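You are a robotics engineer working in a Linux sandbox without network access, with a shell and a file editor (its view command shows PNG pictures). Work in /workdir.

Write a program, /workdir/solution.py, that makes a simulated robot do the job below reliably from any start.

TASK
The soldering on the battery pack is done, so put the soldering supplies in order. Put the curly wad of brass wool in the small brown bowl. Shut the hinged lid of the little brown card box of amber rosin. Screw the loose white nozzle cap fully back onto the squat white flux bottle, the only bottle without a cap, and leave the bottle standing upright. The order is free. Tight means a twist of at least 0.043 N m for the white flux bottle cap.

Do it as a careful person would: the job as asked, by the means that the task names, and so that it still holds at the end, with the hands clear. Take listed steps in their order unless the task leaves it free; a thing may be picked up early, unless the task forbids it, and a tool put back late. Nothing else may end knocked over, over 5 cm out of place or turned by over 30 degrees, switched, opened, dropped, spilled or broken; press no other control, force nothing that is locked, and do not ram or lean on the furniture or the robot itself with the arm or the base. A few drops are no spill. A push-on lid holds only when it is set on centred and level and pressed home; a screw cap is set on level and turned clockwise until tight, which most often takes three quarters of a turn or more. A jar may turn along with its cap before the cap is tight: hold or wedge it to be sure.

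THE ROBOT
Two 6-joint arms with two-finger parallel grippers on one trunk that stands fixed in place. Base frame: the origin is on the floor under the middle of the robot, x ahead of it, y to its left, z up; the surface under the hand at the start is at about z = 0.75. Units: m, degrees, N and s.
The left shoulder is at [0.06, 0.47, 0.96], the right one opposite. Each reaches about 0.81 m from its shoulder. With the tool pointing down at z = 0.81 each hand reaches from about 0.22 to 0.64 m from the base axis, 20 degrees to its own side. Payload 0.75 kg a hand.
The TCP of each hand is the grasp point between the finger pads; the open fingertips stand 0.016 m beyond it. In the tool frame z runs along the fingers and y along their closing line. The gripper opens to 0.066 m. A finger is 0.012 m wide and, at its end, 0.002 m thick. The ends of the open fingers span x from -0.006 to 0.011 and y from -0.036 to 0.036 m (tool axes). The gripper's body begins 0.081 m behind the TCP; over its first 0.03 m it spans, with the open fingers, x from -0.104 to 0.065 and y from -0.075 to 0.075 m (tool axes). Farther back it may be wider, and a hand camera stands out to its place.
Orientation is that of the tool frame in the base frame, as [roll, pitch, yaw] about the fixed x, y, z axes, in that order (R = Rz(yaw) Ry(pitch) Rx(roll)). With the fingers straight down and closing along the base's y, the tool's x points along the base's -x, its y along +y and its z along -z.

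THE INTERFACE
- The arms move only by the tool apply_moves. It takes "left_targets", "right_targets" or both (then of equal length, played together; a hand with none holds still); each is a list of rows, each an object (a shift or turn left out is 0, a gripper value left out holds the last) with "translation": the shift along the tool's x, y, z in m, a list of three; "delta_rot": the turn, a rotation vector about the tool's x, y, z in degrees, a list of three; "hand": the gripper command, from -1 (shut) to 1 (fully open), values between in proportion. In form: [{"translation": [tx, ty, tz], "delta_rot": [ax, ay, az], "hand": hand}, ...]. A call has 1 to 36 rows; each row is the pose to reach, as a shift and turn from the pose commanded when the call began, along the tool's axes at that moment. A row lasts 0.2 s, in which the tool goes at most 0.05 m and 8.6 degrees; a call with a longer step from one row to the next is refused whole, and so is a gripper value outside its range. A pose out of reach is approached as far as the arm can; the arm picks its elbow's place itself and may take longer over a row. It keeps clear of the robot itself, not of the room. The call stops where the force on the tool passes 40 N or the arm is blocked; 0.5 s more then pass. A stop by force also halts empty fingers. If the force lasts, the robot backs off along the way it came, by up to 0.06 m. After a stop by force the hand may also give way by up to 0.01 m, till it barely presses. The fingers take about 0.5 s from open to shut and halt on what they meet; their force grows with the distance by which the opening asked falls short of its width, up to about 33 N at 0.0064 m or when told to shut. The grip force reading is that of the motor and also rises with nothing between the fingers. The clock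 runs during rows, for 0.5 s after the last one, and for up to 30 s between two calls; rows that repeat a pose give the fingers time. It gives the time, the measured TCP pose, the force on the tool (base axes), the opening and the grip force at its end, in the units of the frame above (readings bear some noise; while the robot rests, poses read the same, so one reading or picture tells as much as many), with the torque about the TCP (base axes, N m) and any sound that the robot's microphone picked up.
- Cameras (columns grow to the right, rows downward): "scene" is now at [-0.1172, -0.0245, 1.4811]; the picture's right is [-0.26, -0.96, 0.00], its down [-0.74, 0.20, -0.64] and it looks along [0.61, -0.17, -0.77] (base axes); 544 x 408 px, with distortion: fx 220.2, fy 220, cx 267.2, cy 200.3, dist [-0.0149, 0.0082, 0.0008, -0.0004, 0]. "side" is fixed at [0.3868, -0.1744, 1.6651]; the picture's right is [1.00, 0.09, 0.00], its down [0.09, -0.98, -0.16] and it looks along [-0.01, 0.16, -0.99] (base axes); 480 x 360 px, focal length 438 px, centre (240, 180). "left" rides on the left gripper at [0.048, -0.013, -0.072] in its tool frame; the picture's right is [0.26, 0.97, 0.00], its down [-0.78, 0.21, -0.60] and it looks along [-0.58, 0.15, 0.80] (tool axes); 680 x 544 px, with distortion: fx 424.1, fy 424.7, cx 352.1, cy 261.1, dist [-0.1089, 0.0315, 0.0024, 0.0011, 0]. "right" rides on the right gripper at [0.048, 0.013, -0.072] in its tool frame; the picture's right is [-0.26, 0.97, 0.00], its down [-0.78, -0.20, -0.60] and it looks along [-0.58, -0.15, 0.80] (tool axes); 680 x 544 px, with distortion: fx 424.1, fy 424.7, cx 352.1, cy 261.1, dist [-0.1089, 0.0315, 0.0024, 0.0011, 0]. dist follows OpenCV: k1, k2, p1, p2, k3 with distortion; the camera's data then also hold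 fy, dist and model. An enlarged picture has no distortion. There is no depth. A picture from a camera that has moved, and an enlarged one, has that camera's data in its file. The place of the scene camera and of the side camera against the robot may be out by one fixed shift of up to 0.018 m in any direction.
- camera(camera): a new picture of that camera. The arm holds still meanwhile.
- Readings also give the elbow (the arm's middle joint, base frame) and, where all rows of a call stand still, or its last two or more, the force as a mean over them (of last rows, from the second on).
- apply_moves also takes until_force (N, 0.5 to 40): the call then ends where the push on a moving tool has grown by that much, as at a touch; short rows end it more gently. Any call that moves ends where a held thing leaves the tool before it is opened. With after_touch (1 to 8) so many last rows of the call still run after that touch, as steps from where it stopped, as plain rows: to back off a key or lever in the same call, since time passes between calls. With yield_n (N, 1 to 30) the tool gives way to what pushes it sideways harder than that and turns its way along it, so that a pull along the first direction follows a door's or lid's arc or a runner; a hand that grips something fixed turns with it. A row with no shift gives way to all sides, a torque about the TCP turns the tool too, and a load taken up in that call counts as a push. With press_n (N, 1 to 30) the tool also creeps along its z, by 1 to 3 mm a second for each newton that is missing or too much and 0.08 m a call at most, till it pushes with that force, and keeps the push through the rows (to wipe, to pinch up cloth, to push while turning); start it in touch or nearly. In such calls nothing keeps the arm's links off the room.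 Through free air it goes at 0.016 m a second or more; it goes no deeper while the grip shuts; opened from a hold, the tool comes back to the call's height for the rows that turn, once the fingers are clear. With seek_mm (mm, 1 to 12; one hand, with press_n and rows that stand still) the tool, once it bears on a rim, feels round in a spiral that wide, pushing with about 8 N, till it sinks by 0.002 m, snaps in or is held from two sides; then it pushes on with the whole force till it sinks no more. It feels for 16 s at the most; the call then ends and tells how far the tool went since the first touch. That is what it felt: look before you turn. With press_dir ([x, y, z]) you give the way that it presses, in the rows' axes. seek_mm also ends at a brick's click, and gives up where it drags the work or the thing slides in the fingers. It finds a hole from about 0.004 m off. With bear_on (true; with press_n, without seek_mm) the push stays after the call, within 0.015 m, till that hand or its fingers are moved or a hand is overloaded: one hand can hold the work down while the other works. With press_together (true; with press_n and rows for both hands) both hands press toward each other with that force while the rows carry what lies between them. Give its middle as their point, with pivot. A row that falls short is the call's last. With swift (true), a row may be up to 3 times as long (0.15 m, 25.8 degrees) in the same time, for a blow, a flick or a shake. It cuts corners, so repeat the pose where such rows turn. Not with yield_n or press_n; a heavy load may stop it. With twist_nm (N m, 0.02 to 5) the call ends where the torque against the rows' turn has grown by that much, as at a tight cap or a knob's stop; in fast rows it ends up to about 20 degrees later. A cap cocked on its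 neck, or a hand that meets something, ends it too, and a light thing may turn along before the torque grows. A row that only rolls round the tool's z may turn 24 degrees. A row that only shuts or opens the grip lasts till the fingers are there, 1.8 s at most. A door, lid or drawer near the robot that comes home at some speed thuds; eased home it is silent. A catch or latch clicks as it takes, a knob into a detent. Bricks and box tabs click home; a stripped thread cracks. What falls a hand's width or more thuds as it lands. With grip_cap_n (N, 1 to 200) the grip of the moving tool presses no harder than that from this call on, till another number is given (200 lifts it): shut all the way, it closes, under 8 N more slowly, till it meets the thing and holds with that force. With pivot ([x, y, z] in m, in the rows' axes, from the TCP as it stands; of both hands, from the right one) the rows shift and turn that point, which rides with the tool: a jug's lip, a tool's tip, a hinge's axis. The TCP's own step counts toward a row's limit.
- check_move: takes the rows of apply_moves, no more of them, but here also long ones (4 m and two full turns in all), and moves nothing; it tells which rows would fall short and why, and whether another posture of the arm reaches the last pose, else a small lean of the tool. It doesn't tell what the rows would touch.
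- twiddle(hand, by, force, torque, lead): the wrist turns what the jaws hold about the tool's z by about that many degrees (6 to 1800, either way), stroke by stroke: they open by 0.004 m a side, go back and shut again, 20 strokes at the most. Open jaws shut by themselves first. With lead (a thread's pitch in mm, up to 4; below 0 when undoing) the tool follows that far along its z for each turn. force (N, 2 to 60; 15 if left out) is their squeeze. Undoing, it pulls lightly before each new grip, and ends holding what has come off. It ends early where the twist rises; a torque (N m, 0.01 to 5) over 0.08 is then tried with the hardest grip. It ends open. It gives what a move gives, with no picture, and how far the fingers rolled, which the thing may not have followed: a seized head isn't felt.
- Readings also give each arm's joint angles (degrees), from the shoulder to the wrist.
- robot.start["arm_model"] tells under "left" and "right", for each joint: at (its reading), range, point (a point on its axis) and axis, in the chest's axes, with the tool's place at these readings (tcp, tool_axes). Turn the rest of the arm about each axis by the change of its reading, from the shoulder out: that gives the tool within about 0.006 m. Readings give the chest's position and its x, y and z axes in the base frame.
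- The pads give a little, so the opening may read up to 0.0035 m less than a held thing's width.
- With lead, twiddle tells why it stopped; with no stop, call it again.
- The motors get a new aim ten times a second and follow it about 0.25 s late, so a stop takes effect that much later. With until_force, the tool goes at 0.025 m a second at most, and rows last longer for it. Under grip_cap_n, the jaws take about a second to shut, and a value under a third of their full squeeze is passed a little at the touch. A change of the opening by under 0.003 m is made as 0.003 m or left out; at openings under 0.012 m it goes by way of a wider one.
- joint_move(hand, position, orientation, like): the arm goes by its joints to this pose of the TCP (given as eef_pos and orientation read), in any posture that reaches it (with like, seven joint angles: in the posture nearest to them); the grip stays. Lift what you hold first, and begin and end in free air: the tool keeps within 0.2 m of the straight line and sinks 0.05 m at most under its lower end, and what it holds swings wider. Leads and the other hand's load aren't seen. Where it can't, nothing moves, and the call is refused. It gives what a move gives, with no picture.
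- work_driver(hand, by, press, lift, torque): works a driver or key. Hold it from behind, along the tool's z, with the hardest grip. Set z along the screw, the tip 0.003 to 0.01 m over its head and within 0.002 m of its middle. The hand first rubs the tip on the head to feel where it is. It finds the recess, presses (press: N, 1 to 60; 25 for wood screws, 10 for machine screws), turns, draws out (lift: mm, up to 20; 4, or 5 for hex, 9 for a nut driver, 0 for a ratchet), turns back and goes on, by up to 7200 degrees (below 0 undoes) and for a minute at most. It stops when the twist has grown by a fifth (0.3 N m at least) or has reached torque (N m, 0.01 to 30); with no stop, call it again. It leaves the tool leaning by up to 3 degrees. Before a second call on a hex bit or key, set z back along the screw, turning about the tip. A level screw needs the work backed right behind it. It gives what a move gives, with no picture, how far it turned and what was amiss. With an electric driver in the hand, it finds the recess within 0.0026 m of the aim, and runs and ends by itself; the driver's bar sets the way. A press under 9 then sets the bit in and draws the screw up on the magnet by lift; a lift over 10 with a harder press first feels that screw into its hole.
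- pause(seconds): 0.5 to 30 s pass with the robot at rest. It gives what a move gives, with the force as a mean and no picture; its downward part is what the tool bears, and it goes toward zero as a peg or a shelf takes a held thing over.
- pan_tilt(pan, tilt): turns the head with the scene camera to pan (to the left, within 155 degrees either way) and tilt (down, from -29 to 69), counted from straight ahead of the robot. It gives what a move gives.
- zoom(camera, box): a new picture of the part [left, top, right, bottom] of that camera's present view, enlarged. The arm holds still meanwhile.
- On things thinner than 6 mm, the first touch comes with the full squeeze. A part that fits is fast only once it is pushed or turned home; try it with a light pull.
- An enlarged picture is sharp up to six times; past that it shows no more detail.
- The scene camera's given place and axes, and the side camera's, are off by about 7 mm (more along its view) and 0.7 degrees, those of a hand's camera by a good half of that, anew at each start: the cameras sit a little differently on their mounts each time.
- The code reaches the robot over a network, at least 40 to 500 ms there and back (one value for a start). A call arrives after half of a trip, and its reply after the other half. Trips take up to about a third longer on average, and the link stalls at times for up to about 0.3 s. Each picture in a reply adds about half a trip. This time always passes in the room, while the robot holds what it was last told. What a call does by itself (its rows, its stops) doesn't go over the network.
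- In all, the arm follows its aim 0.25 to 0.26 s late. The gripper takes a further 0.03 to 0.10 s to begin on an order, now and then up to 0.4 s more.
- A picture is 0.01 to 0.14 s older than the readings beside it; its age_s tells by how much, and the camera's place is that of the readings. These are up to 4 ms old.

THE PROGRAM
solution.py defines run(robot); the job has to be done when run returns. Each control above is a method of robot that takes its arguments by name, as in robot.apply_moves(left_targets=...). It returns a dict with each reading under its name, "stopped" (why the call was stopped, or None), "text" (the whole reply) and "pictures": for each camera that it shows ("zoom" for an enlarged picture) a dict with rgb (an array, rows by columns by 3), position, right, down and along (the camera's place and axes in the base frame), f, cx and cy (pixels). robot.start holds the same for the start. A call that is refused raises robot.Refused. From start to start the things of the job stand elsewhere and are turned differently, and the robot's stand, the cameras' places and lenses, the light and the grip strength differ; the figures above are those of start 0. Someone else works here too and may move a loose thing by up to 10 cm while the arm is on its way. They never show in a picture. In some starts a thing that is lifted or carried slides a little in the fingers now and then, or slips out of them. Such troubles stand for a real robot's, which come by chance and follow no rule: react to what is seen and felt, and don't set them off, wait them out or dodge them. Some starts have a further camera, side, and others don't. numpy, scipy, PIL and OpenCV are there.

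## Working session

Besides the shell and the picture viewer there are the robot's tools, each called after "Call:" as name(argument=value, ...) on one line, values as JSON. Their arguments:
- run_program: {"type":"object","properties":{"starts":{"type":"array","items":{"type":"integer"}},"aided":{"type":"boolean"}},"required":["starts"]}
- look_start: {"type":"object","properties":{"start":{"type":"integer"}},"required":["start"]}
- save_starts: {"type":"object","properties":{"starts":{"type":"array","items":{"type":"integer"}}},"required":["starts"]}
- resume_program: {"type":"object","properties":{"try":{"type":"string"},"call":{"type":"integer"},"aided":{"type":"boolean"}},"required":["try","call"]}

Start 0 reads:
t: 0.0
left_eef_pos: [0.2707, 0.1048, 1.079]
left_orientation: [179.5, -0.4, -180.0]
left_ft_force: [-0.4, 1.0, -0.2]
left_moment: [0.01, 0.0, 0.0]
left_grip_width: 0.066
left_gripper_force: 0.0
left_joint angles: [60.0, 13.2, 0.0, 69.0, 0.1, 98.4, 60.0]
left_elbow: [0.123, 0.3602, 1.2381]
right_eef_pos: [0.308, -0.1753, 1.0937]
right_orientation: [-179.5, -0.3, 180.0]
right_ft_force: [0.3, 0.5, -0.3]
right_moment: [-0.01, 0.01, -0.02]
right_grip_width: 0.066
right_gripper_force: 0.0
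right_joint angles: [50.0, 5.9, 0.0, 76.2, -0.1, 98.5, 49.9]
right_elbow: [0.118, -0.401, 1.252]
chest position: [0.0001, -0.0, 0.96]
chest axes: [[1.0, -0.0002, 0.0], [0.0002, 1.0, 0.0], [0.0, 0.0, 1.0]]
head pan, tilt: [-15.3, 50.6]
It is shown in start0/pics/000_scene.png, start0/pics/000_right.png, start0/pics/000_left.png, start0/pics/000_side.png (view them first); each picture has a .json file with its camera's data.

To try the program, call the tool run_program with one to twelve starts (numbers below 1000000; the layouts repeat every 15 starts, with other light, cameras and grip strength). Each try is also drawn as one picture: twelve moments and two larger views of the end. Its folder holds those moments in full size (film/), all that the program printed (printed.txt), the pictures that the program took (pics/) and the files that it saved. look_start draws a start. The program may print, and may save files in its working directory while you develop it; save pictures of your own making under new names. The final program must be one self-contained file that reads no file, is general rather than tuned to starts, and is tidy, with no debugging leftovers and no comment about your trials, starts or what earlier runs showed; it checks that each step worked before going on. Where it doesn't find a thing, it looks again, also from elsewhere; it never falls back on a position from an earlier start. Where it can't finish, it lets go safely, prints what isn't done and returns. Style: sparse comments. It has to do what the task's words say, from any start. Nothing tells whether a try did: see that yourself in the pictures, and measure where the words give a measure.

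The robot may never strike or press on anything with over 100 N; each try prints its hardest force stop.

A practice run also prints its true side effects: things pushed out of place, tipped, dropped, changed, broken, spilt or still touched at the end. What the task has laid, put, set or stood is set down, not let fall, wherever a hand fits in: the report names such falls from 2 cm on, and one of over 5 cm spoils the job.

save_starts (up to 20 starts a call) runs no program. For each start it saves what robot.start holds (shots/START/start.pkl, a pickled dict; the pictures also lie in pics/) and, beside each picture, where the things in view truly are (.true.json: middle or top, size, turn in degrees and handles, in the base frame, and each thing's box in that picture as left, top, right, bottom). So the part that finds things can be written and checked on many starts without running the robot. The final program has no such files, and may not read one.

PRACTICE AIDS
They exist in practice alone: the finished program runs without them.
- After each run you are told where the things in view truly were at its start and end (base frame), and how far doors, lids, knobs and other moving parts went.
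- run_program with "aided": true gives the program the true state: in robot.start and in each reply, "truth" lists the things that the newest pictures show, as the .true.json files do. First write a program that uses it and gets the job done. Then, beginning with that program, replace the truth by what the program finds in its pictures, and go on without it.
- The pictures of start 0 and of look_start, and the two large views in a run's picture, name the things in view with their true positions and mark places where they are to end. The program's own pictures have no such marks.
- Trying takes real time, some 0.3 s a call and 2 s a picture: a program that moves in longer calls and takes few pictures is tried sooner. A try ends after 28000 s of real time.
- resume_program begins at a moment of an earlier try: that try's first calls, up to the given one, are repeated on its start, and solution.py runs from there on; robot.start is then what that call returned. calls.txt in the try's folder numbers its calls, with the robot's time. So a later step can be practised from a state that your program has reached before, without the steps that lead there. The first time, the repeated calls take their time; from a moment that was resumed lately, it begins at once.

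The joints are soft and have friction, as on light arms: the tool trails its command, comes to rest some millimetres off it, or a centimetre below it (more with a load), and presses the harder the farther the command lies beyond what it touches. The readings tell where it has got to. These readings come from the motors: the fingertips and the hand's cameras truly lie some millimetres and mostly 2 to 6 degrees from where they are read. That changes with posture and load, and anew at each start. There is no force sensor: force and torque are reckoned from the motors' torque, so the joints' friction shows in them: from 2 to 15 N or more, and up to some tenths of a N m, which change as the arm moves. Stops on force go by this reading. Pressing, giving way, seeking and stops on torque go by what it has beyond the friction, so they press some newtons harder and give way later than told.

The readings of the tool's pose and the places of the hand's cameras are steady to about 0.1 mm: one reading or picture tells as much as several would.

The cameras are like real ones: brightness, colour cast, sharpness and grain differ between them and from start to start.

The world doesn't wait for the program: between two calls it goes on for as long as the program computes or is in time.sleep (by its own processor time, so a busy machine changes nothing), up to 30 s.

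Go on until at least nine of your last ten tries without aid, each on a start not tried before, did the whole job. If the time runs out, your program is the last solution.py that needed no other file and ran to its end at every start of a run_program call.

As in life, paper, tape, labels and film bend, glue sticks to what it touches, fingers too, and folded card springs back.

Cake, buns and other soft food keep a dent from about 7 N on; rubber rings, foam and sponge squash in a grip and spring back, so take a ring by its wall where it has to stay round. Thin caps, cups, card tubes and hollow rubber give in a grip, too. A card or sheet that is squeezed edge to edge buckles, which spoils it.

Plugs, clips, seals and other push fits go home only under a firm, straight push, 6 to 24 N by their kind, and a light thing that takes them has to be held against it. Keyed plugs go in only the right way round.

```bash
cd /workdir; ls -laR . | head -60; cat start0/pics/*.json; nproc; free -g; python3 -V
```

```text
.:
total 16
drwxr-xr-x  4 agent agent 4096 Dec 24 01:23 .
drwxr-xr-x 22 root  root  4096 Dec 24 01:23 ..
drwxr-xr-x  2 agent agent 4096 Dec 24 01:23 pics
drwxr-xr-x  3 agent agent 4096 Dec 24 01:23 start0

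./pics:
total 8
drwxr-xr-x 2 agent agent 4096 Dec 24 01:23 .
drwxr-xr-x 4 agent agent 4096 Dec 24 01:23 ..

./start0:
total 12
drwxr-xr-x 3 agent agent 4096 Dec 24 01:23 .
drwxr-xr-x 4 agent agent 4096 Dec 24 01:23 ..
drwxr-xr-x 2 agent agent 4096 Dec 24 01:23 pics

./start0/pics:
total 1508
drwxr-xr-x 2 agent agent   4096 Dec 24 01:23 .
drwxr-xr-x 3 agent agent   4096 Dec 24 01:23 ..
-rw-r--r-- 1 agent agent    275 Jan  1  1970 000_left.json
-rw-r--r-- 1 agent agent 450465 Jan  1  1970 000_left.png
-rw-r--r-- 1 agent agent    278 Jan  1  1970 000_right.json
-rw-r--r-- 1 agent agent 513983 Jan  1  1970 000_right.png
-rw-r--r-- 1 agent agent    280 Jan  1  1970 000_scene.json
-rw-r--r-- 1 agent agent 308076 Jan  1  1970 000_scene.png
-rw-r--r-- 1 agent agent    198 Jan  1  1970 000_side.json
-rw-r--r-- 1 agent agent 238886 Jan  1  1970 000_side.png
{"position": [0.2243, 0.0911, 1.1504], "right": [-0.2551, 0.9669, 0.0122], "down": [0.7788, 0.1979, 0.5952], "along": [0.573, 0.1614, -0.8035], "f": 424.1, "cx": 352.1, "cy": 261.1, "fy": 424.7, "dist": [-0.1089, 0.0315, 0.0024, 0.0011, 0], "model": "radial", "age_s": 0.039}{"position": [0.2604, -0.1609, 1.1667], "right": [0.256, 0.9667, -0.0068], "down": [0.7777, -0.2018, 0.5954], "along": [0.5742, -0.1576, -0.8034], "f": 424.1, "cx": 352.1, "cy": 261.1, "fy": 424.7, "dist": [-0.1089, 0.0315, 0.0024, 0.0011, 0], "model": "radial", "age_s": 0.034}{"position": [-0.1172, -0.0245, 1.4811], "right": [-0.2638, -0.9646, 0.0], "down": [-0.7449, 0.2037, -0.6353], "along": [0.6128, -0.1676, -0.7723], "f": 220.2, "cx": 267.2, "cy": 200.3, "fy": 220.0, "dist": [-0.0149, 0.0082, 0.0008, -0.0004, 0], "model": "radial", "age_s": 0.036}{"position": [0.3868, -0.1744, 1.6651], "right": [0.9962, 0.0867, 0.0], "down": [0.0855, -0.9828, -0.1634],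 "along": [-0.0142, 0.1628, -0.9866], "f": 437.7, "cx": 240.0, "cy": 180.0, "age_s": 0.067}2
               total        used        free      shared  buff/cache   available
Mem:               3           0           3           0           0           3
Swap:              0           0           0
Python 3.13.15
```

View /workdir/start0/pics/000_scene.png

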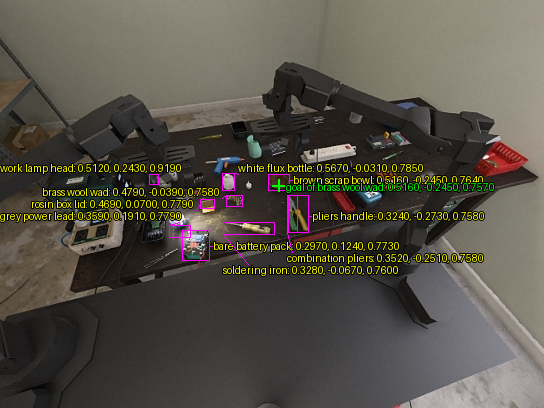

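View /workdir/start0/pics/000_right.png

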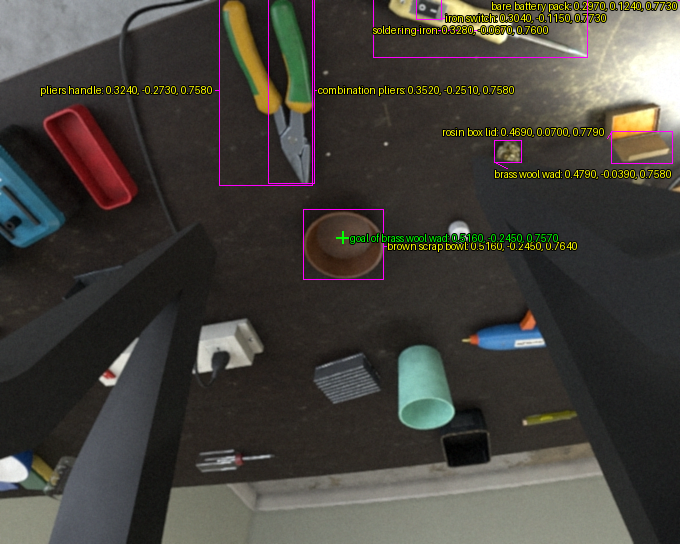

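View /workdir/start0/pics/000_left.png

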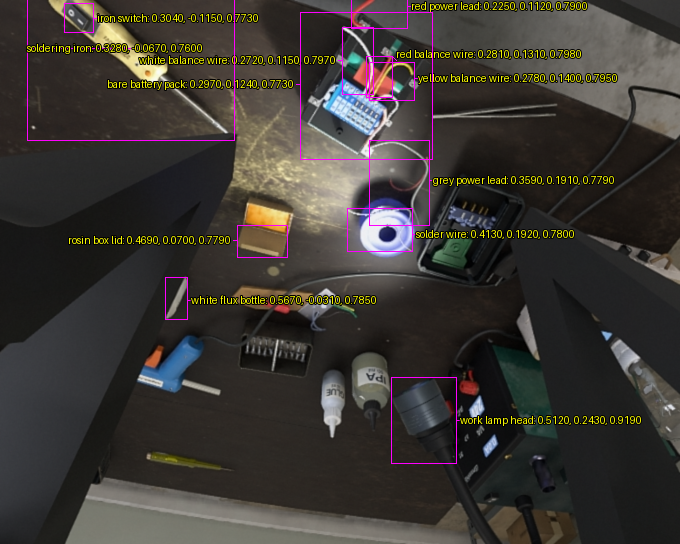

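View /workdir/start0/pics/000_side.png

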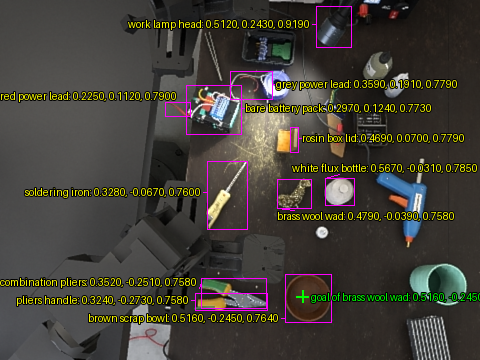

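Call:
save_starts(starts=[0,1,2,3,4,5,6,7,8,9,10,11,12,13,14,15,16,17,18,19])

```text
shots/0: start.pkl, pics/000_scene.true.json, pics/000_right.true.json, pics/000_left.true.json, pics/000_side.true.json
shots/1: start.pkl, pics/000_scene.true.json, pics/000_right.true.json, pics/000_left.true.json, pics/000_side.true.json
shots/2: start.pkl, pics/000_scene.true.json, pics/000_right.true.json, pics/000_left.true.json, pics/000_side.true.json
shots/3: start.pkl, pics/000_scene.true.json, pics/000_right.true.json, pics/000_left.true.json, pics/000_side.true.json
shots/4: start.pkl, pics/000_scene.true.json, pics/000_right.true.json, pics/000_left.true.json, pics/000_side.true.json
shots/5: start.pkl, pics/000_scene.true.json, pics/000_right.true.json, pics/000_left.true.json, pics/000_side.true.json
shots/6: start.pkl, pics/000_scene.true.json, pics/000_right.true.json, pics/000_left.true.json, pics/000_side.true.json
shots/7: start.pkl, pics/000_scene.true.json, pics/000_right.true.json, pics/000_left.true.json, pics/000_side.true.json
shots/8: start.pkl, pics/000_scene.true.json, pics/000_right.true.json, pics/000_left.true.json, pics/000_side.true.json
shots/9: start.pkl, pics/000_scene.true.json, pics/000_right.true.json, pics/000_left.true.json, pics/000_side.true.json
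shots/10: start.pkl, pics/000_scene.true.json, pics/000_right.true.json, pics/000_left.true.json, pics/000_side.true.json
shots/11: start.pkl, pics/000_scene.true.json, pics/000_right.true.json, pics/000_left.true.json, pics/000_side.true.json
shots/12: start.pkl, pics/000_scene.true.json, pics/000_right.true.json, pics/000_left.true.json, pics/000_side.true.json
shots/13: start.pkl, pics/000_scene.true.json, pics/000_right.true.json, pics/000_left.true.json, pics/000_side.true.json
shots/14: start.pkl, pics/000_scene.true.json, pics/000_right.true.json, pics/000_left.true.json, pics/000_side.true.json
shots/15: start.pkl, pics/000_scene.true.json, pics/000_right.true.json, pics/000_left.true.json, pics/000_side.true.json
shots/16: start.pkl, pics/000_scene.true.json, pics/000_right.true.json, pics/000_left.true.json, pics/000_side.true.json
shots/17: start.pkl, pics/000_scene.true.json, pics/000_right.true.json, pics/000_left.true.json, pics/000_side.true.json
shots/18: start.pkl, pics/000_scene.true.json, pics/000_right.true.json, pics/000_left.true.json, pics/000_side.true.json
shots/19: start.pkl, pics/000_scene.true.json, pics/000_right.true.json, pics/000_left.true.json, pics/000_side.true.json
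```

```bash
cd /workdir; ls shots/0 shots/0/pics; cat shots/0/pics/000_side.true.json; echo; python3 -c "
import pickle
s=pickle.load(open('shots/0/start.pkl','rb'))
for k,v in s.items():
    if k!='pictures': print(k,':',v)
for k,v in s['pictures'].items():
    print(k,{a:(b if a!='rgb' else (b.shape,b.dtype)) for a,b in v.items()})
"; pip list 2>/dev/null; which gcc g++ clang
```

```text
shots/0:
pics
start.pkl

shots/0/pics:
000_left.json
000_left.png
000_left.true.json
000_right.json
000_right.png
000_right.true.json
000_scene.json
000_scene.png
000_scene.true.json
000_side.json
000_side.png
000_side.true.json
{"time_s": 0.0, "things": [{"name": "brass wool wad", "centre": [0.479, -0.039, 0.758], "size": [0.056, 0.067, 0.016], "yaw": 97.0, "tilt": 0, "foot_top_z": [0.75, 0.766], "box": [277, 179, 311, 208]}, {"name": "brown scrap bowl", "centre": [0.516, -0.245, 0.764], "size": [0.09, 0.09, 0.027], "yaw": -114.0, "tilt": 0, "foot_top_z": [0.75, 0.777], "box": [285, 274, 331, 322]}, {"name": "rosin box lid", "centre": [0.469, 0.07, 0.779], "handles": [[0.473, 0.07, 0.79]], "moves": "turns", "axis": [0.0, 1.0, 0.0], "pivot": [0.464, 0.07, 0.764], "now": 110.0, "shut_open": [0.0, 140.0], "box": [290, 127, 298, 152]}, {"name": "white flux bottle", "centre": [0.567, -0.031, 0.785], "size": [0.049, 0.048, 0.07], "yaw": 132.0, "tilt": 0, "foot_top_z": [0.75, 0.82], "box": [325, 178, 354, 205]}, {"name": "red balance wire", "centre": [0.281, 0.131, 0.798], "corners": [[0.298, 0.127, 0.795], [0.263, 0.134, 0.801], [0.263, 0.134, 0.801], [0.298, 0.127, 0.795]], "top_z": 0.801}, {"name": "white balance wire", "centre": [0.272, 0.115, 0.797], "corners": [[0.298, 0.123, 0.795], [0.294, 0.124, 0.795], [0.254, 0.094, 0.798], [0.254, 0.094, 0.798]], "top_z": 0.798}, {"name": "yellow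 balance wire", "centre": [0.278, 0.14, 0.795], "corners": [[0.299, 0.13, 0.795], [0.271, 0.156, 0.797], [0.266, 0.146, 0.795], [0.299, 0.13, 0.795]], "top_z": 0.797}, {"name": "red power lead", "centre": [0.225, 0.112, 0.79], "corners": [[0.249, 0.107, 0.792], [0.194, 0.126, 0.784], [0.194, 0.126, 0.784], [0.245, 0.098, 0.794]], "top_z": 0.794, "box": [165, 102, 190, 116]}, {"name": "bare battery pack", "centre": [0.297, 0.124, 0.773], "size": [0.068, 0.096, 0.047], "yaw": -106.0, "tilt": 0, "foot_top_z": [0.75, 0.797], "box": [186, 85, 241, 134]}, {"name": "work lamp head", "centre": [0.512, 0.243, 0.919], "handles": [[0.511, 0.242, 0.917]], "moves": "turns", "axis": [-0.79, 0.61, 0.0], "pivot": [0.53, 0.266, 0.948], "now": -0.0, "shut_open": [-35.0, 35.0], "box": [316, 6, 351, 47]}, {"name": "grey power lead", "centre": [0.359, 0.191, 0.779], "corners": [[0.413, 0.222, 0.761], [0.413, 0.222, 0.761], [0.328, 0.164, 0.791], [0.34, 0.142, 0.792]], "top_z": 0.793, "box": [230, 71, 272, 99]}, {"name": "iron switch", "centre": [0.304, -0.115, 0.773], "handles": [[0.304, -0.115, 0.776]], "moves": "turns", "axis": [-0.88, 0.47, 0.0], "pivot": [0.304, -0.114, 0.771], "now": -12.0, "shut_open": [-12.0, 12.0]}, {"name": "solder wire", "centre": [0.413, 0.192, 0.78], "corners": [[0.437, 0.221, 0.775], [0.395, 0.204, 0.781], [0.407, 0.143, 0.783], [0.407, 0.143, 0.783]], "top_z": 0.783}, {"name": "combination pliers", "centre": [0.352, -0.251, 0.758], "size": [0.051, 0.17, 0.017], "yaw": -90.0, "tilt": 0, "foot_top_z": [0.75, 0.767], "box": [201, 278, 266, 308]}, {"name": "soldering iron", "centre": [0.328, -0.067, 0.76], "size": [0.198, 0.024, 0.02], "yaw": -118.0, "tilt": 5, "foot_top_z": [0.749, 0.771], "box": [207, 161, 247, 229]}, {"name": "pliers handle", "centre": [0.324, -0.273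, 0.758], "handles": [[0.295, -0.278, 0.758]], "moves": "turns", "axis": [0.0, 0.0, 1.0], "pivot": [0.388, -0.263, 0.758], "now": 0.0, "shut_open": [0.0, 32.0], "box": [195, 293, 267, 310]}]}
stopped : None
text : t: 0.0
left_eef_pos: [0.2707, 0.1048, 1.079]
left_orientation: [179.5, -0.4, -180.0]
left_ft_force: [-0.4, 1.0, -0.2]
left_moment: [0.01, 0.0, 0.0]
left_grip_width: 0.066
left_gripper_force: 0.0
left_joint angles: [60.0, 13.2, 0.0, 69.0, 0.1, 98.4, 60.0]
left_elbow: [0.123, 0.3602, 1.2381]
right_eef_pos: [0.308, -0.1753, 1.0937]
right_orientation: [-179.5, -0.3, 180.0]
right_ft_force: [0.3, 0.5, -0.3]
right_moment: [-0.01, 0.01, -0.02]
right_grip_width: 0.066
right_gripper_force: 0.0
right_joint angles: [50.0, 5.9, 0.0, 76.2, -0.1, 98.5, 49.9]
right_elbow: [0.118, -0.401, 1.252]
chest position: [0.0001, -0.0, 0.96]
chest axes: [[1.0, -0.0002, 0.0], [0.0002, 1.0, 0.0], [0.0, 0.0, 1.0]]
head pan, tilt: [-15.3, 50.6]
t : 0.0
left_eef_pos : [0.2707, 0.1048, 1.079]
left_orientation : [179.5, -0.4, -180.0]
left_ft_force : [-0.4, 1.0, -0.2]
left_moment : [0.01, 0.0, 0.0]
left_grip_width : 0.066
left_gripper_force : 0.0
left_joint angles : [60.0, 13.2, 0.0, 69.0, 0.1, 98.4, 60.0]
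left_elbow : [0.123, 0.3602, 1.2381]
right_eef_pos : [0.308, -0.1753, 1.0937]
right_orientation : [-179.5, -0.3, 180.0]
right_ft_force : [0.3, 0.5, -0.3]
right_moment : [-0.01, 0.01, -0.02]
right_grip_width : 0.066
right_gripper_force : 0.0
right_joint angles : [50.0, 5.9, 0.0, 76.2, -0.1, 98.5, 49.9]
right_elbow : [0.118, -0.401, 1.252]
chest position : [0.0001, -0.0, 0.96]
chest axes : [[1.0, -0.0002, 0.0], [0.0002, 1.0, 0.0], [0.0, 0.0, 1.0]]
head pan, tilt : [-15.3, 50.6]
arm_model : {'left': {'at': [59.98, 13.24, 0.0, 69.02, 0.09, 98.4, 59.95], 'range': [[-175.0, 175.0], [-104.0, 70.0], [0.0, 0.0], [2.0, 178.0], [-175.0, 175.0], [-105.0, 126.0], [-175.0, 175.0]], 'point': [[0.06, 0.47, -0.048], [0.06, 0.47, 0.0], [0.06, 0.47, 0.0], [0.1234, 0.3603, 0.2784], [0.2225, 0.1887, 0.3053], [0.2721, 0.1029, 0.3188], [0.2713, 0.1039, 0.214]], 'axis': [[0.0, 0.0, -1.0], [0.8659, 0.5003, 0.0], [0.0, 0.0, 0.0], [0.8659, 0.5003, 0.0], [-0.4957, 0.858, -0.1347], [0.866, 0.5001, -0.0016], [0.0071, -0.0092, 0.9999]], 'slides': [False, False, False, False, False, False, False], 'tcp': [0.2707, 0.1047, 0.1191], 'tool_axes': [[-1.0, -0.0001, 0.0063], [-0.0001, 1.0, 0.0092], [-0.0063, 0.0092, -0.9999]]}, 'right': {'at': [49.98, 5.92, 0.0, 76.16, -0.07, 98.5, 49.86], 'range': [[-175.0, 175.0], [-104.0, 70.0], [0.0, 0.0], [2.0, 178.0], [-175.0, 175.0], [-105.0, 126.0], [-175.0, 175.0]], 'point': [[0.06, -0.47, -0.0481], [0.06, -0.47, 0.0], [0.06, -0.47, 0.0], [0.118, -0.4009, 0.2923], [0.2454, -0.2492, 0.3198], [0.3091, -0.1734, 0.3336], [0.3085, -0.1743, 0.2288]], 'axis': [[0.0, 0.0, 1.0], [-0.7658, 0.6431, 0.0], [0.0, 0.0, 0.0], [-0.7658, 0.6431, 0.0], [0.637, 0.7585, 0.1378], [-0.7657, 0.6432, -0.0013], [-0.0055, -0.0085, -0.9999]], 'slides': [False, False, False, False, False, False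, False], 'tcp': [0.3081, -0.1751, 0.1339], 'tool_axes': [[-1.0, -0.001, 0.0047], [-0.0011, 1.0, -0.0085], [-0.0047, -0.0085, -1.0]]}}
scene {'position': array([-0.1172, -0.0245,  1.4811]), 'right': array([-0.2638, -0.9646,  0.    ]), 'down': array([-0.7449,  0.2037, -0.6353]), 'along': array([ 0.6128, -0.1676, -0.7723]), 'f': 220.2, 'cx': 267.2, 'cy': 200.3, 'fy': 220.0, 'dist': array([-0.0149,  0.0082,  0.0008, -0.0004,  0.    ]), 'model': 'radial', 'age_s': 0.036, 'rgb': ((408, 544, 3), dtype('uint8'))}
right {'position': array([ 0.2604, -0.1609,  1.1667]), 'right': array([ 0.256 ,  0.9667, -0.0068]), 'down': array([ 0.7777, -0.2018,  0.5954]), 'along': array([ 0.5742, -0.1576, -0.8034]), 'f': 424.1, 'cx': 352.1, 'cy': 261.1, 'fy': 424.7, 'dist': array([-0.1089,  0.0315,  0.0024,  0.0011,  0.    ]), 'model': 'radial', 'age_s': 0.034, 'rgb': ((544, 680, 3), dtype('uint8'))}
left {'position': array([0.2243, 0.0911, 1.1504]), 'right': array([-0.2551,  0.9669,  0.0122]), 'down': array([0.7788, 0.1979, 0.5952]), 'along': array([ 0.573 ,  0.1614, -0.8035]), 'f': 424.1, 'cx': 352.1, 'cy': 261.1, 'fy': 424.7, 'dist': array([-0.1089,  0.0315,  0.0024,  0.0011,  0.    ]), 'model': 'radial', 'age_s': 0.039, 'rgb': ((544, 680, 3), dtype('uint8'))}
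side {'position': array([ 0.3868, -0.1744,  1.6651]), 'right': array([0.9962, 0.0867, 0.    ]), 'down': array([ 0.0855, -0.9828, -0.1634]), 'along': array([-0.0142,  0.1628, -0.9866]), 'f': 437.7, 'cx': 240.0, 'cy': 180.0, 'age_s': 0.067, 'rgb': ((360, 480, 3), dtype('uint8'))}which: no gcc in (/usr/local/sbin:/usr/local/bin:/usr/sbin:/usr/bin:/sbin:/bin)
which: no g++ in (/usr/local/sbin:/usr/local/bin:/usr/sbin:/usr/bin:/sbin:/bin)
which: no clang in (/usr/local/sbin:/usr/local/bin:/usr/sbin:/usr/bin:/sbin:/bin)
```

```bash
cd /workdir; python3 -c "
import numpy, scipy, cv2, PIL
print(numpy.__version__, scipy.__version__, cv2.__version__, PIL.__version__)
import pkgutil
print([m.name for m in pkgutil.iter_modules() if 'site-packages' in str(m.module_finder)])
"
python3 -c "
import json,glob,pickle
for s in range(20):
    T={}
    for f in glob.glob(f'shots/{s}/pics/*.true.json'):
        for t in json.load(open(f))['things']: T[t['name']]=t
    st=pickle.load(open(f'shots/{s}/start.pkl','rb'))
    print(s,list(st['pictures']),st['left_eef_pos'],st['right_eef_pos'],st['chest position'],st['head pan, tilt'], st['arm_model']['left']['point'][1])
    for n,t in T.items():
        if any(w in n for w in ['wool','bowl','rosin','flux','cap','lamp']):
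            print('    ',{k:v for k,v in t.items() if k not in('box','moves','shut_open')})
    if s==0: print(list(T))
"
```

```text
2.3.5 1.16.1 4.12.0 12.3.0
['OpenGL', 'PIL', 'absl', 'etils', 'fsspec', 'glfw', 'importlib_resources', 'mujoco', 'numpy', 'scipy', 'typing_extensions', 'zipp']
0 ['scene', 'right', 'left', 'side'] [0.2707, 0.1048, 1.079] [0.308, -0.1753, 1.0937] [0.0001, -0.0, 0.96] [-15.3, 50.6] [0.06, 0.47, 0.0]
     {'name': 'brass wool wad', 'centre': [0.479, -0.039, 0.758], 'size': [0.056, 0.067, 0.016], 'yaw': 97.0, 'tilt': 0, 'foot_top_z': [0.75, 0.766]}
     {'name': 'brown scrap bowl', 'centre': [0.516, -0.245, 0.764], 'size': [0.09, 0.09, 0.027], 'yaw': -114.0, 'tilt': 0, 'foot_top_z': [0.75, 0.777]}
     {'name': 'rosin box lid', 'centre': [0.469, 0.07, 0.779], 'handles': [[0.473, 0.07, 0.79]], 'axis': [0.0, 1.0, 0.0], 'pivot': [0.464, 0.07, 0.764], 'now': 110.0}
     {'name': 'white flux bottle', 'centre': [0.567, -0.031, 0.785], 'size': [0.049, 0.048, 0.07], 'yaw': 132.0, 'tilt': 0, 'foot_top_z': [0.75, 0.82]}
     {'name': 'work lamp head', 'centre': [0.512, 0.243, 0.919], 'handles': [[0.511, 0.242, 0.917]], 'axis': [-0.79, 0.61, 0.0], 'pivot': [0.53, 0.266, 0.948], 'now': -0.0}
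['brass wool wad', 'brown scrap bowl', 'rosin box lid', 'white flux bottle', 'red balance wire', 'white balance wire', 'yellow balance wire', 'red power lead', 'bare battery pack', 'work lamp head', 'grey power lead', 'iron switch', 'solder wire', 'combination pliers', 'soldering iron', 'pliers handle']
1 ['scene', 'right', 'left', 'side'] [0.3346, 0.1159, 0.9942] [0.3153, -0.1622, 1.0697] [0.0, 0.0001, 0.9599] [-13.9, 49.7] [0.06, 0.47, 0.0]
     {'name': 'brass wool wad', 'centre': [0.482, -0.034, 0.758], 'size': [0.056, 0.067, 0.016], 'yaw': 9.0, 'tilt': 0, 'foot_top_z': [0.75, 0.766]}
     {'name': 'brown scrap bowl', 'centre': [0.54, -0.311, 0.764], 'size': [0.09, 0.09, 0.027], 'yaw': 156.0, 'tilt': 0, 'foot_top_z': [0.75, 0.777]}
     {'name': 'rosin box lid', 'centre': [0.469, 0.07, 0.779], 'handles': [[0.473, 0.07, 0.79]], 'axis': [0.0, 1.0, 0.0], 'pivot': [0.464, 0.07, 0.764], 'now': 110.0}
     {'name': 'white flux bottle', 'centre': [0.555, -0.043, 0.785], 'size': [0.049, 0.048, 0.07], 'yaw': 172.0, 'tilt': 0, 'foot_top_z': [0.75, 0.82]}
     {'name': 'work lamp head', 'centre': [0.512, 0.243, 0.919], 'handles': [[0.511, 0.242, 0.917]], 'axis': [-0.79, 0.61, 0.0], 'pivot': [0.53, 0.266, 0.948], 'now': -0.0}
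     {'name': 'rosin box', 'centre': [0.45, 0.07, 0.757], 'size': [0.047, 0.027, 0.015], 'yaw': -90.0, 'tilt': 0, 'foot_top_z': [0.75, 0.764]}
2 ['scene', 'right', 'left', 'side'] [0.3478, 0.0614, 0.9695] [0.3098, -0.1719, 1.0822] [-0.0001, 0.0001, 0.96] [-17.4, 50.4] [0.06, 0.47, 0.0]
     {'name': 'brass wool wad', 'centre': [0.434, -0.117, 0.758], 'size': [0.056, 0.067, 0.016], 'yaw': -90.0, 'tilt': 0, 'foot_top_z': [0.75, 0.766]}
     {'name': 'brown scrap bowl', 'centre': [0.527, -0.325, 0.764], 'size': [0.09, 0.09, 0.027], 'yaw': 69.0, 'tilt': 0, 'foot_top_z': [0.75, 0.777]}
     {'name': 'rosin box lid', 'centre': [0.469, 0.02, 0.779], 'handles': [[0.473, 0.02, 0.79]], 'axis': [0.0, 1.0, 0.0], 'pivot': [0.464, 0.02, 0.764], 'now': 110.0}
     {'name': 'white flux bottle', 'centre': [0.516, -0.092, 0.785], 'size': [0.049, 0.048, 0.07], 'yaw': 15.0, 'tilt': 0, 'foot_top_z': [0.75, 0.82]}
     {'name': 'work lamp head', 'centre': [0.512, 0.193, 0.919], 'handles': [[0.511, 0.192, 0.917]], 'axis': [-0.79, 0.61, 0.0], 'pivot': [0.53, 0.216, 0.948], 'now': -0.0}
     {'name': 'rosin box', 'centre': [0.45, 0.02, 0.757], 'size': [0.047, 0.027, 0.015], 'yaw': -90.0, 'tilt': 0, 'foot_top_z': [0.75, 0.764]}
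3 ['scene', 'right', 'left', 'side'] [0.2645, 0.1199, 1.0911] [0.3148, -0.1622, 1.0359] [-0.0, 0.0, 0.9602] [4.7, 49.0] [0.06, 0.47, 0.0]
     {'name': 'brass wool wad', 'centre': [0.469, -0.04, 0.758], 'size': [0.056, 0.067, 0.016], 'yaw': -77.0, 'tilt': 0, 'foot_top_z': [0.75, 0.766]}
     {'name': 'brown scrap bowl', 'centre': [0.565, -0.246, 0.764], 'size': [0.09, 0.09, 0.027], 'yaw': -45.0, 'tilt': 0, 'foot_top_z': [0.75, 0.777]}
     {'name': 'rosin box lid', 'centre': [0.469, 0.07, 0.779], 'handles': [[0.473, 0.07, 0.79]], 'axis': [0.0, 1.0, 0.0], 'pivot': [0.464, 0.07, 0.764], 'now': 110.0}
     {'name': 'white flux bottle', 'centre': [0.557, -0.043, 0.785], 'size': [0.049, 0.048, 0.07], 'yaw': 173.0, 'tilt': 0, 'foot_top_z': [0.75, 0.82]}
     {'name': 'work lamp head', 'centre': [0.512, 0.244, 0.919], 'handles': [[0.511, 0.242, 0.917]], 'axis': [-0.79, 0.61, 0.0], 'pivot': [0.53, 0.267, 0.948], 'now': -0.0}
4 ['scene', 'right', 'left', 'side'] [0.3435, 0.0836, 0.9698] [0.3696, -0.1959, 1.032] [-0.0, 0.0, 0.9599] [-10.0, 56.0] [0.06, 0.47, 0.0]
     {'name': 'brass wool wad', 'centre': [0.443, -0.08, 0.758], 'size': [0.056, 0.067, 0.016], 'yaw': -76.0, 'tilt': 0, 'foot_top_z': [0.75, 0.766]}
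     {'name': 'brown scrap bowl', 'centre': [0.564, -0.208, 0.764], 'size': [0.09, 0.09, 0.027], 'yaw': -129.0, 'tilt': 0, 'foot_top_z': [0.75, 0.777]}
     {'name': 'rosin box lid', 'centre': [0.469, 0.07, 0.779], 'handles': [[0.473, 0.07, 0.79]], 'axis': [0.0, 1.0, 0.0], 'pivot': [0.464, 0.07, 0.764], 'now': 110.0}
     {'name': 'white flux bottle', 'centre': [0.543, -0.048, 0.785], 'size': [0.049, 0.048, 0.07], 'yaw': 158.0, 'tilt': 0, 'foot_top_z': [0.75, 0.82]}
     {'name': 'work lamp head', 'centre': [0.512, 0.243, 0.919], 'handles': [[0.511, 0.242, 0.917]], 'axis': [-0.79, 0.61, 0.0], 'pivot': [0.53, 0.266, 0.948], 'now': -0.0}
     {'name': 'rosin box', 'centre': [0.45, 0.07, 0.757], 'size': [0.047, 0.027, 0.015], 'yaw': -90.0, 'tilt': 0, 'foot_top_z': [0.75, 0.764]}
5 ['scene', 'right', 'left', 'side'] [0.393, 0.1426, 0.9698] [0.358, -0.217, 1.0515] [0.0001, 0.0, 0.96] [-11.4, 41.6] [0.06, 0.47, 0.0]
     {'name': 'brass wool wad', 'centre': [0.445, -0.048, 0.758], 'size': [0.056, 0.067, 0.016], 'yaw': -156.0, 'tilt': 0, 'foot_top_z': [0.75, 0.766]}
     {'name': 'brown scrap bowl', 'centre': [0.568, -0.283, 0.764], 'size': [0.09, 0.09, 0.027], 'yaw': -91.0, 'tilt': 0, 'foot_top_z': [0.75, 0.777]}
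     {'name': 'rosin box lid', 'centre': [0.469, 0.07, 0.779], 'handles': [[0.473, 0.07, 0.79]], 'axis': [0.0, 1.0, 0.0], 'pivot': [0.464, 0.07, 0.764], 'now': 110.0}
     {'name': 'white flux bottle', 'centre': [0.527, -0.054, 0.785], 'size': [0.049, 0.048, 0.07], 'yaw': 88.0, 'tilt': 0, 'foot_top_z': [0.75, 0.82]}
     {'name': 'work lamp head', 'centre': [0.512, 0.243, 0.919], 'handles': [[0.511, 0.242, 0.917]], 'axis': [-0.79, 0.61, 0.0], 'pivot': [0.53, 0.266, 0.948], 'now': -0.0}
     {'name': 'rosin box', 'centre': [0.45, 0.07, 0.757], 'size': [0.047, 0.027, 0.015], 'yaw': -90.0, 'tilt': 0, 'foot_top_z': [0.75, 0.764]}
6 ['scene', 'right', 'left', 'side'] [0.3402, 0.0985, 1.0378] [0.2677, -0.1116, 1.0658] [0.0, -0.0, 0.9602] [-20.6, 50.4] [0.06, 0.47, 0.0]
     {'name': 'brass wool wad', 'centre': [0.518, -0.029, 0.758], 'size': [0.056, 0.067, 0.016], 'yaw': -110.0, 'tilt': 0, 'foot_top_z': [0.75, 0.766]}
     {'name': 'brown scrap bowl', 'centre': [0.563, -0.26, 0.764], 'size': [0.09, 0.09, 0.027], 'yaw': 160.0, 'tilt': 0, 'foot_top_z': [0.75, 0.777]}
     {'name': 'rosin box lid', 'centre': [0.519, 0.07, 0.779], 'handles': [[0.523, 0.07, 0.79]], 'axis': [0.0, 1.0, 0.0], 'pivot': [0.514, 0.07, 0.764], 'now': 110.0}
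     {'name': 'white flux bottle', 'centre': [0.603, -0.054, 0.785], 'size': [0.049, 0.048, 0.07], 'yaw': 94.0, 'tilt': 0, 'foot_top_z': [0.75, 0.82]}
     {'name': 'work lamp head', 'centre': [0.562, 0.243, 0.919], 'handles': [[0.561, 0.242, 0.917]], 'axis': [-0.79, 0.61, 0.0], 'pivot': [0.58, 0.266, 0.948], 'now': -0.0}
7 ['scene', 'right', 'left', 'side'] [0.3248, 0.1398, 1.0277] [0.428, -0.2573, 1.0007] [-0.0001, -0.0001, 0.96] [-14.4, 56.7] [0.06, 0.47, 0.0]
     {'name': 'brass wool wad', 'centre': [0.444, -0.084, 0.758], 'size': [0.056, 0.067, 0.016], 'yaw': -108.0, 'tilt': 0, 'foot_top_z': [0.75, 0.766]}
     {'name': 'brown scrap bowl', 'centre': [0.504, -0.295, 0.764], 'size': [0.09, 0.09, 0.027], 'yaw': 176.0, 'tilt': 0, 'foot_top_z': [0.75, 0.777]}
     {'name': 'rosin box lid', 'centre': [0.469, 0.07, 0.779], 'handles': [[0.473, 0.07, 0.79]], 'axis': [0.0, 1.0, 0.0], 'pivot': [0.464, 0.07, 0.764], 'now': 110.0}
     {'name': 'white flux bottle', 'centre': [0.542, -0.06, 0.785], 'size': [0.049, 0.048, 0.07], 'yaw': -68.0, 'tilt': 0, 'foot_top_z': [0.75, 0.82]}
     {'name': 'work lamp head', 'centre': [0.512, 0.243, 0.919], 'handles': [[0.511, 0.242, 0.917]], 'axis': [-0.79, 0.61, 0.0], 'pivot': [0.53, 0.266, 0.948], 'now': -0.0}
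8 ['scene', 'right', 'left', 'side'] [0.2717, 0.1018, 1.0637] [0.3192, -0.1531, 1.0261] [0.0002, -0.0001, 0.96] [-21.2, 50.5] [0.06, 0.47, 0.0]
     {'name': 'brass wool wad', 'centre': [0.477, -0.113, 0.758], 'size': [0.056, 0.067, 0.016], 'yaw': 171.0, 'tilt': 0, 'foot_top_z': [0.75, 0.766]}
     {'name': 'brown scrap bowl', 'centre': [0.537, -0.269, 0.764], 'size': [0.09, 0.09, 0.027], 'yaw': -55.0, 'tilt': 0, 'foot_top_z': [0.75, 0.777]}
     {'name': 'rosin box lid', 'centre': [0.469, 0.07, 0.779], 'handles': [[0.473, 0.07, 0.79]], 'axis': [0.0, 1.0, 0.0], 'pivot': [0.464, 0.07, 0.764], 'now': 110.0}
     {'name': 'white flux bottle', 'centre': [0.524, -0.025, 0.785], 'size': [0.049, 0.048, 0.07], 'yaw': 163.0, 'tilt': 0, 'foot_top_z': [0.75, 0.82]}
     {'name': 'work lamp head', 'centre': [0.512, 0.243, 0.919], 'handles': [[0.511, 0.242, 0.917]], 'axis': [-0.79, 0.61, 0.0], 'pivot': [0.53, 0.266, 0.948], 'now': -0.0}
9 ['scene', 'right', 'left', 'side'] [0.3237, 0.1441, 1.0361] [0.3268, -0.1362, 1.0047] [0.0002, 0.0001, 0.96] [-16.9, 37.5] [0.06, 0.47, 0.0]
     {'name': 'brass wool wad', 'centre': [0.493, -0.053, 0.758], 'size': [0.056, 0.067, 0.016], 'yaw': -61.0, 'tilt': 0, 'foot_top_z': [0.75, 0.766]}
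     {'name': 'brown scrap bowl', 'centre': [0.613, -0.234, 0.764], 'size': [0.09, 0.09, 0.027], 'yaw': -13.0, 'tilt': 0, 'foot_top_z': [0.75, 0.777]}
     {'name': 'rosin box lid', 'centre': [0.519, 0.07, 0.779], 'handles': [[0.523, 0.07, 0.79]], 'axis': [0.0, 1.0, 0.0], 'pivot': [0.514, 0.07, 0.764], 'now': 110.0}
     {'name': 'white flux bottle', 'centre': [0.576, -0.028, 0.785], 'size': [0.049, 0.048, 0.07], 'yaw': -95.0, 'tilt': 0, 'foot_top_z': [0.75, 0.82]}
     {'name': 'work lamp head', 'centre': [0.562, 0.244, 0.919], 'handles': [[0.561, 0.242, 0.917]], 'axis': [-0.79, 0.61, 0.0], 'pivot': [0.58, 0.267, 0.948], 'now': -0.0}
10 ['scene', 'right', 'left', 'side'] [0.3145, 0.1644, 1.0936] [0.2785, -0.0806, 1.0756] [-0.0001, 0.0, 0.96] [1.5, 56.1] [0.06, 0.47, 0.0]
     {'name': 'brass wool wad', 'centre': [0.476, 0.005, 0.758], 'size': [0.056, 0.067, 0.016], 'yaw': 93.0, 'tilt': 0, 'foot_top_z': [0.75, 0.766]}
     {'name': 'brown scrap bowl', 'centre': [0.51, -0.202, 0.764], 'size': [0.09, 0.09, 0.027], 'yaw': -75.0, 'tilt': 0, 'foot_top_z': [0.75, 0.777]}
     {'name': 'rosin box lid', 'centre': [0.469, 0.12, 0.779], 'handles': [[0.473, 0.12, 0.79]], 'axis': [0.0, 1.0, 0.0], 'pivot': [0.464, 0.12, 0.764], 'now': 110.0}
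     {'name': 'white flux bottle', 'centre': [0.567, 0.015, 0.785], 'size': [0.049, 0.048, 0.07], 'yaw': -143.0, 'tilt': 0, 'foot_top_z': [0.75, 0.82]}
     {'name': 'work lamp head', 'centre': [0.512, 0.294, 0.919], 'handles': [[0.511, 0.292, 0.917]], 'axis': [-0.79, 0.61, 0.0], 'pivot': [0.53, 0.317, 0.948], 'now': -0.0}
11 ['scene', 'right', 'left', 'side'] [0.3464, 0.074, 0.9907] [0.37, -0.1946, 1.0116] [0.0002, 0.0, 0.96] [-23.6, 53.7] [0.06, 0.47, 0.0]
     {'name': 'brass wool wad', 'centre': [0.502, -0.107, 0.758], 'size': [0.056, 0.067, 0.016], 'yaw': -178.0, 'tilt': 0, 'foot_top_z': [0.75, 0.766]}
     {'name': 'brown scrap bowl', 'centre': [0.549, -0.317, 0.764], 'size': [0.09, 0.09, 0.027], 'yaw': -85.0, 'tilt': 0, 'foot_top_z': [0.75, 0.777]}
     {'name': 'rosin box lid', 'centre': [0.519, 0.07, 0.779], 'handles': [[0.523, 0.07, 0.79]], 'axis': [0.0, 1.0, 0.0], 'pivot': [0.514, 0.07, 0.764], 'now': 110.0}
     {'name': 'white flux bottle', 'centre': [0.574, -0.044, 0.785], 'size': [0.049, 0.048, 0.07], 'yaw': -87.0, 'tilt': 0, 'foot_top_z': [0.75, 0.82]}
     {'name': 'rosin box', 'centre': [0.5, 0.07, 0.757], 'size': [0.047, 0.027, 0.015], 'yaw': -90.0, 'tilt': 0, 'foot_top_z': [0.75, 0.764]}
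12 ['scene', 'right', 'left', 'side'] [0.2851, 0.0562, 1.0562] [0.3514, -0.2704, 1.0452] [-0.0001, -0.0001, 0.9601] [-0.4, 49.5] [0.06, 0.47, 0.0]
     {'name': 'brass wool wad', 'centre': [0.434, -0.117, 0.758], 'size': [0.056, 0.067, 0.016], 'yaw': -90.0, 'tilt': 0, 'foot_top_z': [0.75, 0.766]}
     {'name': 'brown scrap bowl', 'centre': [0.546, -0.28, 0.764], 'size': [0.09, 0.09, 0.027], 'yaw': 163.0, 'tilt': 0, 'foot_top_z': [0.75, 0.777]}
     {'name': 'rosin box lid', 'centre': [0.469, 0.02, 0.779], 'handles': [[0.473, 0.02, 0.79]], 'axis': [0.0, 1.0, 0.0], 'pivot': [0.464, 0.02, 0.764], 'now': 110.0}
     {'name': 'white flux bottle', 'centre': [0.512, -0.072, 0.785], 'size': [0.049, 0.048, 0.07], 'yaw': -4.0, 'tilt': 0, 'foot_top_z': [0.75, 0.82]}
     {'name': 'work lamp head', 'centre': [0.512, 0.194, 0.919], 'handles': [[0.511, 0.192, 0.917]], 'axis': [-0.79, 0.61, 0.0], 'pivot': [0.53, 0.217, 0.948], 'now': -0.0}
13 ['scene', 'right', 'left', 'side'] [0.3819, 0.1706, 0.9704] [0.3959, -0.2576, 1.0033] [0.0002, 0.0001, 0.96] [-12.4, 51.8] [0.06, 0.47, 0.0]
     {'name': 'brass wool wad', 'centre': [0.479, -0.089, 0.758], 'size': [0.056, 0.067, 0.016], 'yaw': 162.0, 'tilt': 0, 'foot_top_z': [0.75, 0.766]}
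     {'name': 'brown scrap bowl', 'centre': [0.569, -0.199, 0.764], 'size': [0.09, 0.09, 0.027], 'yaw': -89.0, 'tilt': 0, 'foot_top_z': [0.75, 0.777]}
     {'name': 'rosin box lid', 'centre': [0.469, 0.07, 0.779], 'handles': [[0.473, 0.07, 0.79]], 'axis': [0.0, 1.0, 0.0], 'pivot': [0.464, 0.07, 0.764], 'now': 110.0}
     {'name': 'white flux bottle', 'centre': [0.567, -0.058, 0.785], 'size': [0.049, 0.048, 0.07], 'yaw': 58.0, 'tilt': 0, 'foot_top_z': [0.75, 0.82]}
     {'name': 'work lamp head', 'centre': [0.512, 0.244, 0.919], 'handles': [[0.511, 0.242, 0.917]], 'axis': [-0.79, 0.61, 0.0], 'pivot': [0.53, 0.267, 0.948], 'now': -0.0}
     {'name': 'rosin box', 'centre': [0.45, 0.07, 0.757], 'size': [0.047, 0.027, 0.015], 'yaw': -90.0, 'tilt': 0, 'foot_top_z': [0.75, 0.764]}
14 ['scene', 'right', 'left', 'side'] [0.3367, 0.1085, 1.0018] [0.3139, -0.1646, 1.086] [0.0001, 0.0, 0.9599] [-7.6, 44.5] [0.06, 0.47, 0.0]
     {'name': 'brass wool wad', 'centre': [0.51, -0.103, 0.758], 'size': [0.056, 0.067, 0.016], 'yaw': 13.0, 'tilt': 0, 'foot_top_z': [0.75, 0.766]}
     {'name': 'brown scrap bowl', 'centre': [0.549, -0.26, 0.764], 'size': [0.09, 0.09, 0.027], 'yaw': -4.0, 'tilt': 0, 'foot_top_z': [0.75, 0.777]}
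     {'name': 'rosin box lid', 'centre': [0.519, 0.07, 0.779], 'handles': [[0.523, 0.07, 0.79]], 'axis': [0.0, 1.0, 0.0], 'pivot': [0.514, 0.07, 0.764], 'now': 110.0}
     {'name': 'white flux bottle', 'centre': [0.603, -0.043, 0.785], 'size': [0.049, 0.048, 0.07], 'yaw': 107.0, 'tilt': 0, 'foot_top_z': [0.75, 0.82]}
     {'name': 'work lamp head', 'centre': [0.562, 0.243, 0.919], 'handles': [[0.561, 0.242, 0.917]], 'axis': [-0.79, 0.61, 0.0], 'pivot': [0.58, 0.266, 0.948], 'now': -0.0}
15 ['scene', 'right', 'left', 'side'] [0.2771, 0.0859, 1.0771] [0.3611, -0.2118, 1.0591] [0.0002, -0.0002, 0.9598] [2.2, 35.4] [0.06, 0.47, 0.0]
     {'name': 'brass wool wad', 'centre': [0.479, -0.039, 0.758], 'size': [0.056, 0.067, 0.016], 'yaw': 97.0, 'tilt': 0, 'foot_top_z': [0.75, 0.766]}
     {'name': 'brown scrap bowl', 'centre': [0.516, -0.245, 0.764], 'size': [0.09, 0.09, 0.027], 'yaw': -114.0, 'tilt': 0, 'foot_top_z': [0.75, 0.777]}
     {'name': 'rosin box lid', 'centre': [0.469, 0.07, 0.779], 'handles': [[0.473, 0.07, 0.79]], 'axis': [0.0, 1.0, 0.0], 'pivot': [0.464, 0.07, 0.764], 'now': 110.0}
     {'name': 'white flux bottle', 'centre': [0.567, -0.031, 0.785], 'size': [0.049, 0.048, 0.07], 'yaw': 132.0, 'tilt': 0, 'foot_top_z': [0.75, 0.82]}
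     {'name': 'work lamp head', 'centre': [0.512, 0.243, 0.919], 'handles': [[0.511, 0.242, 0.917]], 'axis': [-0.79, 0.61, 0.0], 'pivot': [0.53, 0.266, 0.948], 'now': -0.0}
16 ['scene', 'right', 'left', 'side'] [0.3326, 0.1216, 1.0067] [0.3626, -0.2093, 0.9975] [0.0, 0.0001, 0.9598] [-15.4, 45.4] [0.06, 0.47, 0.0]
     {'name': 'brass wool wad', 'centre': [0.482, -0.034, 0.758], 'size': [0.056, 0.067, 0.016], 'yaw': 9.0, 'tilt': 0, 'foot_top_z': [0.75, 0.766]}
     {'name': 'brown scrap bowl', 'centre': [0.54, -0.311, 0.764], 'size': [0.09, 0.09, 0.027], 'yaw': 156.0, 'tilt': 0, 'foot_top_z': [0.75, 0.777]}
     {'name': 'rosin box lid', 'centre': [0.469, 0.07, 0.779], 'handles': [[0.473, 0.07, 0.79]], 'axis': [0.0, 1.0, 0.0], 'pivot': [0.464, 0.07, 0.764], 'now': 110.0}
     {'name': 'white flux bottle', 'centre': [0.555, -0.043, 0.785], 'size': [0.049, 0.048, 0.07], 'yaw': 172.0, 'tilt': 0, 'foot_top_z': [0.75, 0.82]}
     {'name': 'work lamp head', 'centre': [0.512, 0.243, 0.919], 'handles': [[0.511, 0.242, 0.917]], 'axis': [-0.79, 0.61, 0.0], 'pivot': [0.53, 0.266, 0.948], 'now': -0.0}
17 ['scene', 'right', 'left', 'side'] [0.347, 0.0673, 0.9696] [0.3572, -0.2181, 1.0493] [-0.0, 0.0, 0.9599] [-1.5, 58.7] [0.06, 0.47, 0.0]
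     {'name': 'brass wool wad', 'centre': [0.434, -0.117, 0.758], 'size': [0.056, 0.067, 0.016], 'yaw': -90.0, 'tilt': 0, 'foot_top_z': [0.75, 0.766]}
     {'name': 'brown scrap bowl', 'centre': [0.527, -0.325, 0.764], 'size': [0.09, 0.09, 0.027], 'yaw': 69.0, 'tilt': 0, 'foot_top_z': [0.75, 0.777]}
     {'name': 'rosin box lid', 'centre': [0.469, 0.02, 0.779], 'handles': [[0.473, 0.02, 0.79]], 'axis': [0.0, 1.0, 0.0], 'pivot': [0.464, 0.02, 0.764], 'now': 110.0}
     {'name': 'white flux bottle', 'centre': [0.516, -0.092, 0.785], 'size': [0.049, 0.048, 0.07], 'yaw': 15.0, 'tilt': 0, 'foot_top_z': [0.75, 0.82]}
     {'name': 'work lamp head', 'centre': [0.512, 0.193, 0.919], 'handles': [[0.511, 0.192, 0.917]], 'axis': [-0.79, 0.61, 0.0], 'pivot': [0.53, 0.216, 0.948], 'now': -0.0}
     {'name': 'rosin box', 'centre': [0.45, 0.02, 0.757], 'size': [0.047, 0.027, 0.015], 'yaw': -90.0, 'tilt': 0, 'foot_top_z': [0.75, 0.764]}
18 ['scene', 'right', 'left', 'side'] [0.2758, 0.0914, 1.0649] [0.3616, -0.2097, 1.018] [-0.0, -0.0001, 0.96] [6.8, 36.2] [0.06, 0.47, 0.0]
     {'name': 'brass wool wad', 'centre': [0.469, -0.04, 0.758], 'size': [0.056, 0.067, 0.016], 'yaw': -77.0, 'tilt': 0, 'foot_top_z': [0.75, 0.766]}
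     {'name': 'brown scrap bowl', 'centre': [0.565, -0.246, 0.764], 'size': [0.09, 0.09, 0.027], 'yaw': -45.0, 'tilt': 0, 'foot_top_z': [0.75, 0.777]}
     {'name': 'rosin box lid', 'centre': [0.469, 0.07, 0.779], 'handles': [[0.473, 0.07, 0.79]], 'axis': [0.0, 1.0, 0.0], 'pivot': [0.464, 0.07, 0.764], 'now': 110.0}
     {'name': 'white flux bottle', 'centre': [0.557, -0.043, 0.785], 'size': [0.049, 0.048, 0.07], 'yaw': 173.0, 'tilt': 0, 'foot_top_z': [0.75, 0.82]}
     {'name': 'work lamp head', 'centre': [0.512, 0.243, 0.919], 'handles': [[0.511, 0.242, 0.917]], 'axis': [-0.79, 0.61, 0.0], 'pivot': [0.53, 0.266, 0.948], 'now': -0.0}
     {'name': 'white flux bottle cap', 'centre': [0.54, -0.115, 0.768], 'size': [0.021, 0.021, 0.036], 'yaw': -90.0, 'tilt': 0, 'foot_top_z': [0.75, 0.786]}
19 ['scene', 'right', 'left', 'side'] [0.338, 0.1054, 1.0342] [0.2681, -0.1105, 1.0752] [-0.0001, 0.0002, 0.96] [-0.8, 45.9] [0.06, 0.47, 0.0]
     {'name': 'brass wool wad', 'centre': [0.443, -0.08, 0.758], 'size': [0.056, 0.067, 0.016], 'yaw': -76.0, 'tilt': 0, 'foot_top_z': [0.75, 0.766]}
     {'name': 'brown scrap bowl', 'centre': [0.564, -0.208, 0.764], 'size': [0.09, 0.09, 0.027], 'yaw': -129.0, 'tilt': 0, 'foot_top_z': [0.75, 0.777]}
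     {'name': 'rosin box lid', 'centre': [0.469, 0.07, 0.779], 'handles': [[0.473, 0.07, 0.79]], 'axis': [0.0, 1.0, 0.0], 'pivot': [0.464, 0.07, 0.764], 'now': 110.0}
     {'name': 'white flux bottle', 'centre': [0.543, -0.048, 0.785], 'size': [0.049, 0.048, 0.07], 'yaw': 159.0, 'tilt': 0, 'foot_top_z': [0.75, 0.82]}
     {'name': 'work lamp head', 'centre': [0.512, 0.244, 0.919], 'handles': [[0.511, 0.242, 0.917]], 'axis': [-0.79, 0.61, 0.0], 'pivot': [0.53, 0.267, 0.948], 'now': -0.0}
     {'name': 'rosin box', 'centre': [0.45, 0.07, 0.757], 'size': [0.047, 0.027, 0.015], 'yaw': -90.0, 'tilt': 0, 'foot_top_z': [0.75, 0.764]}
```

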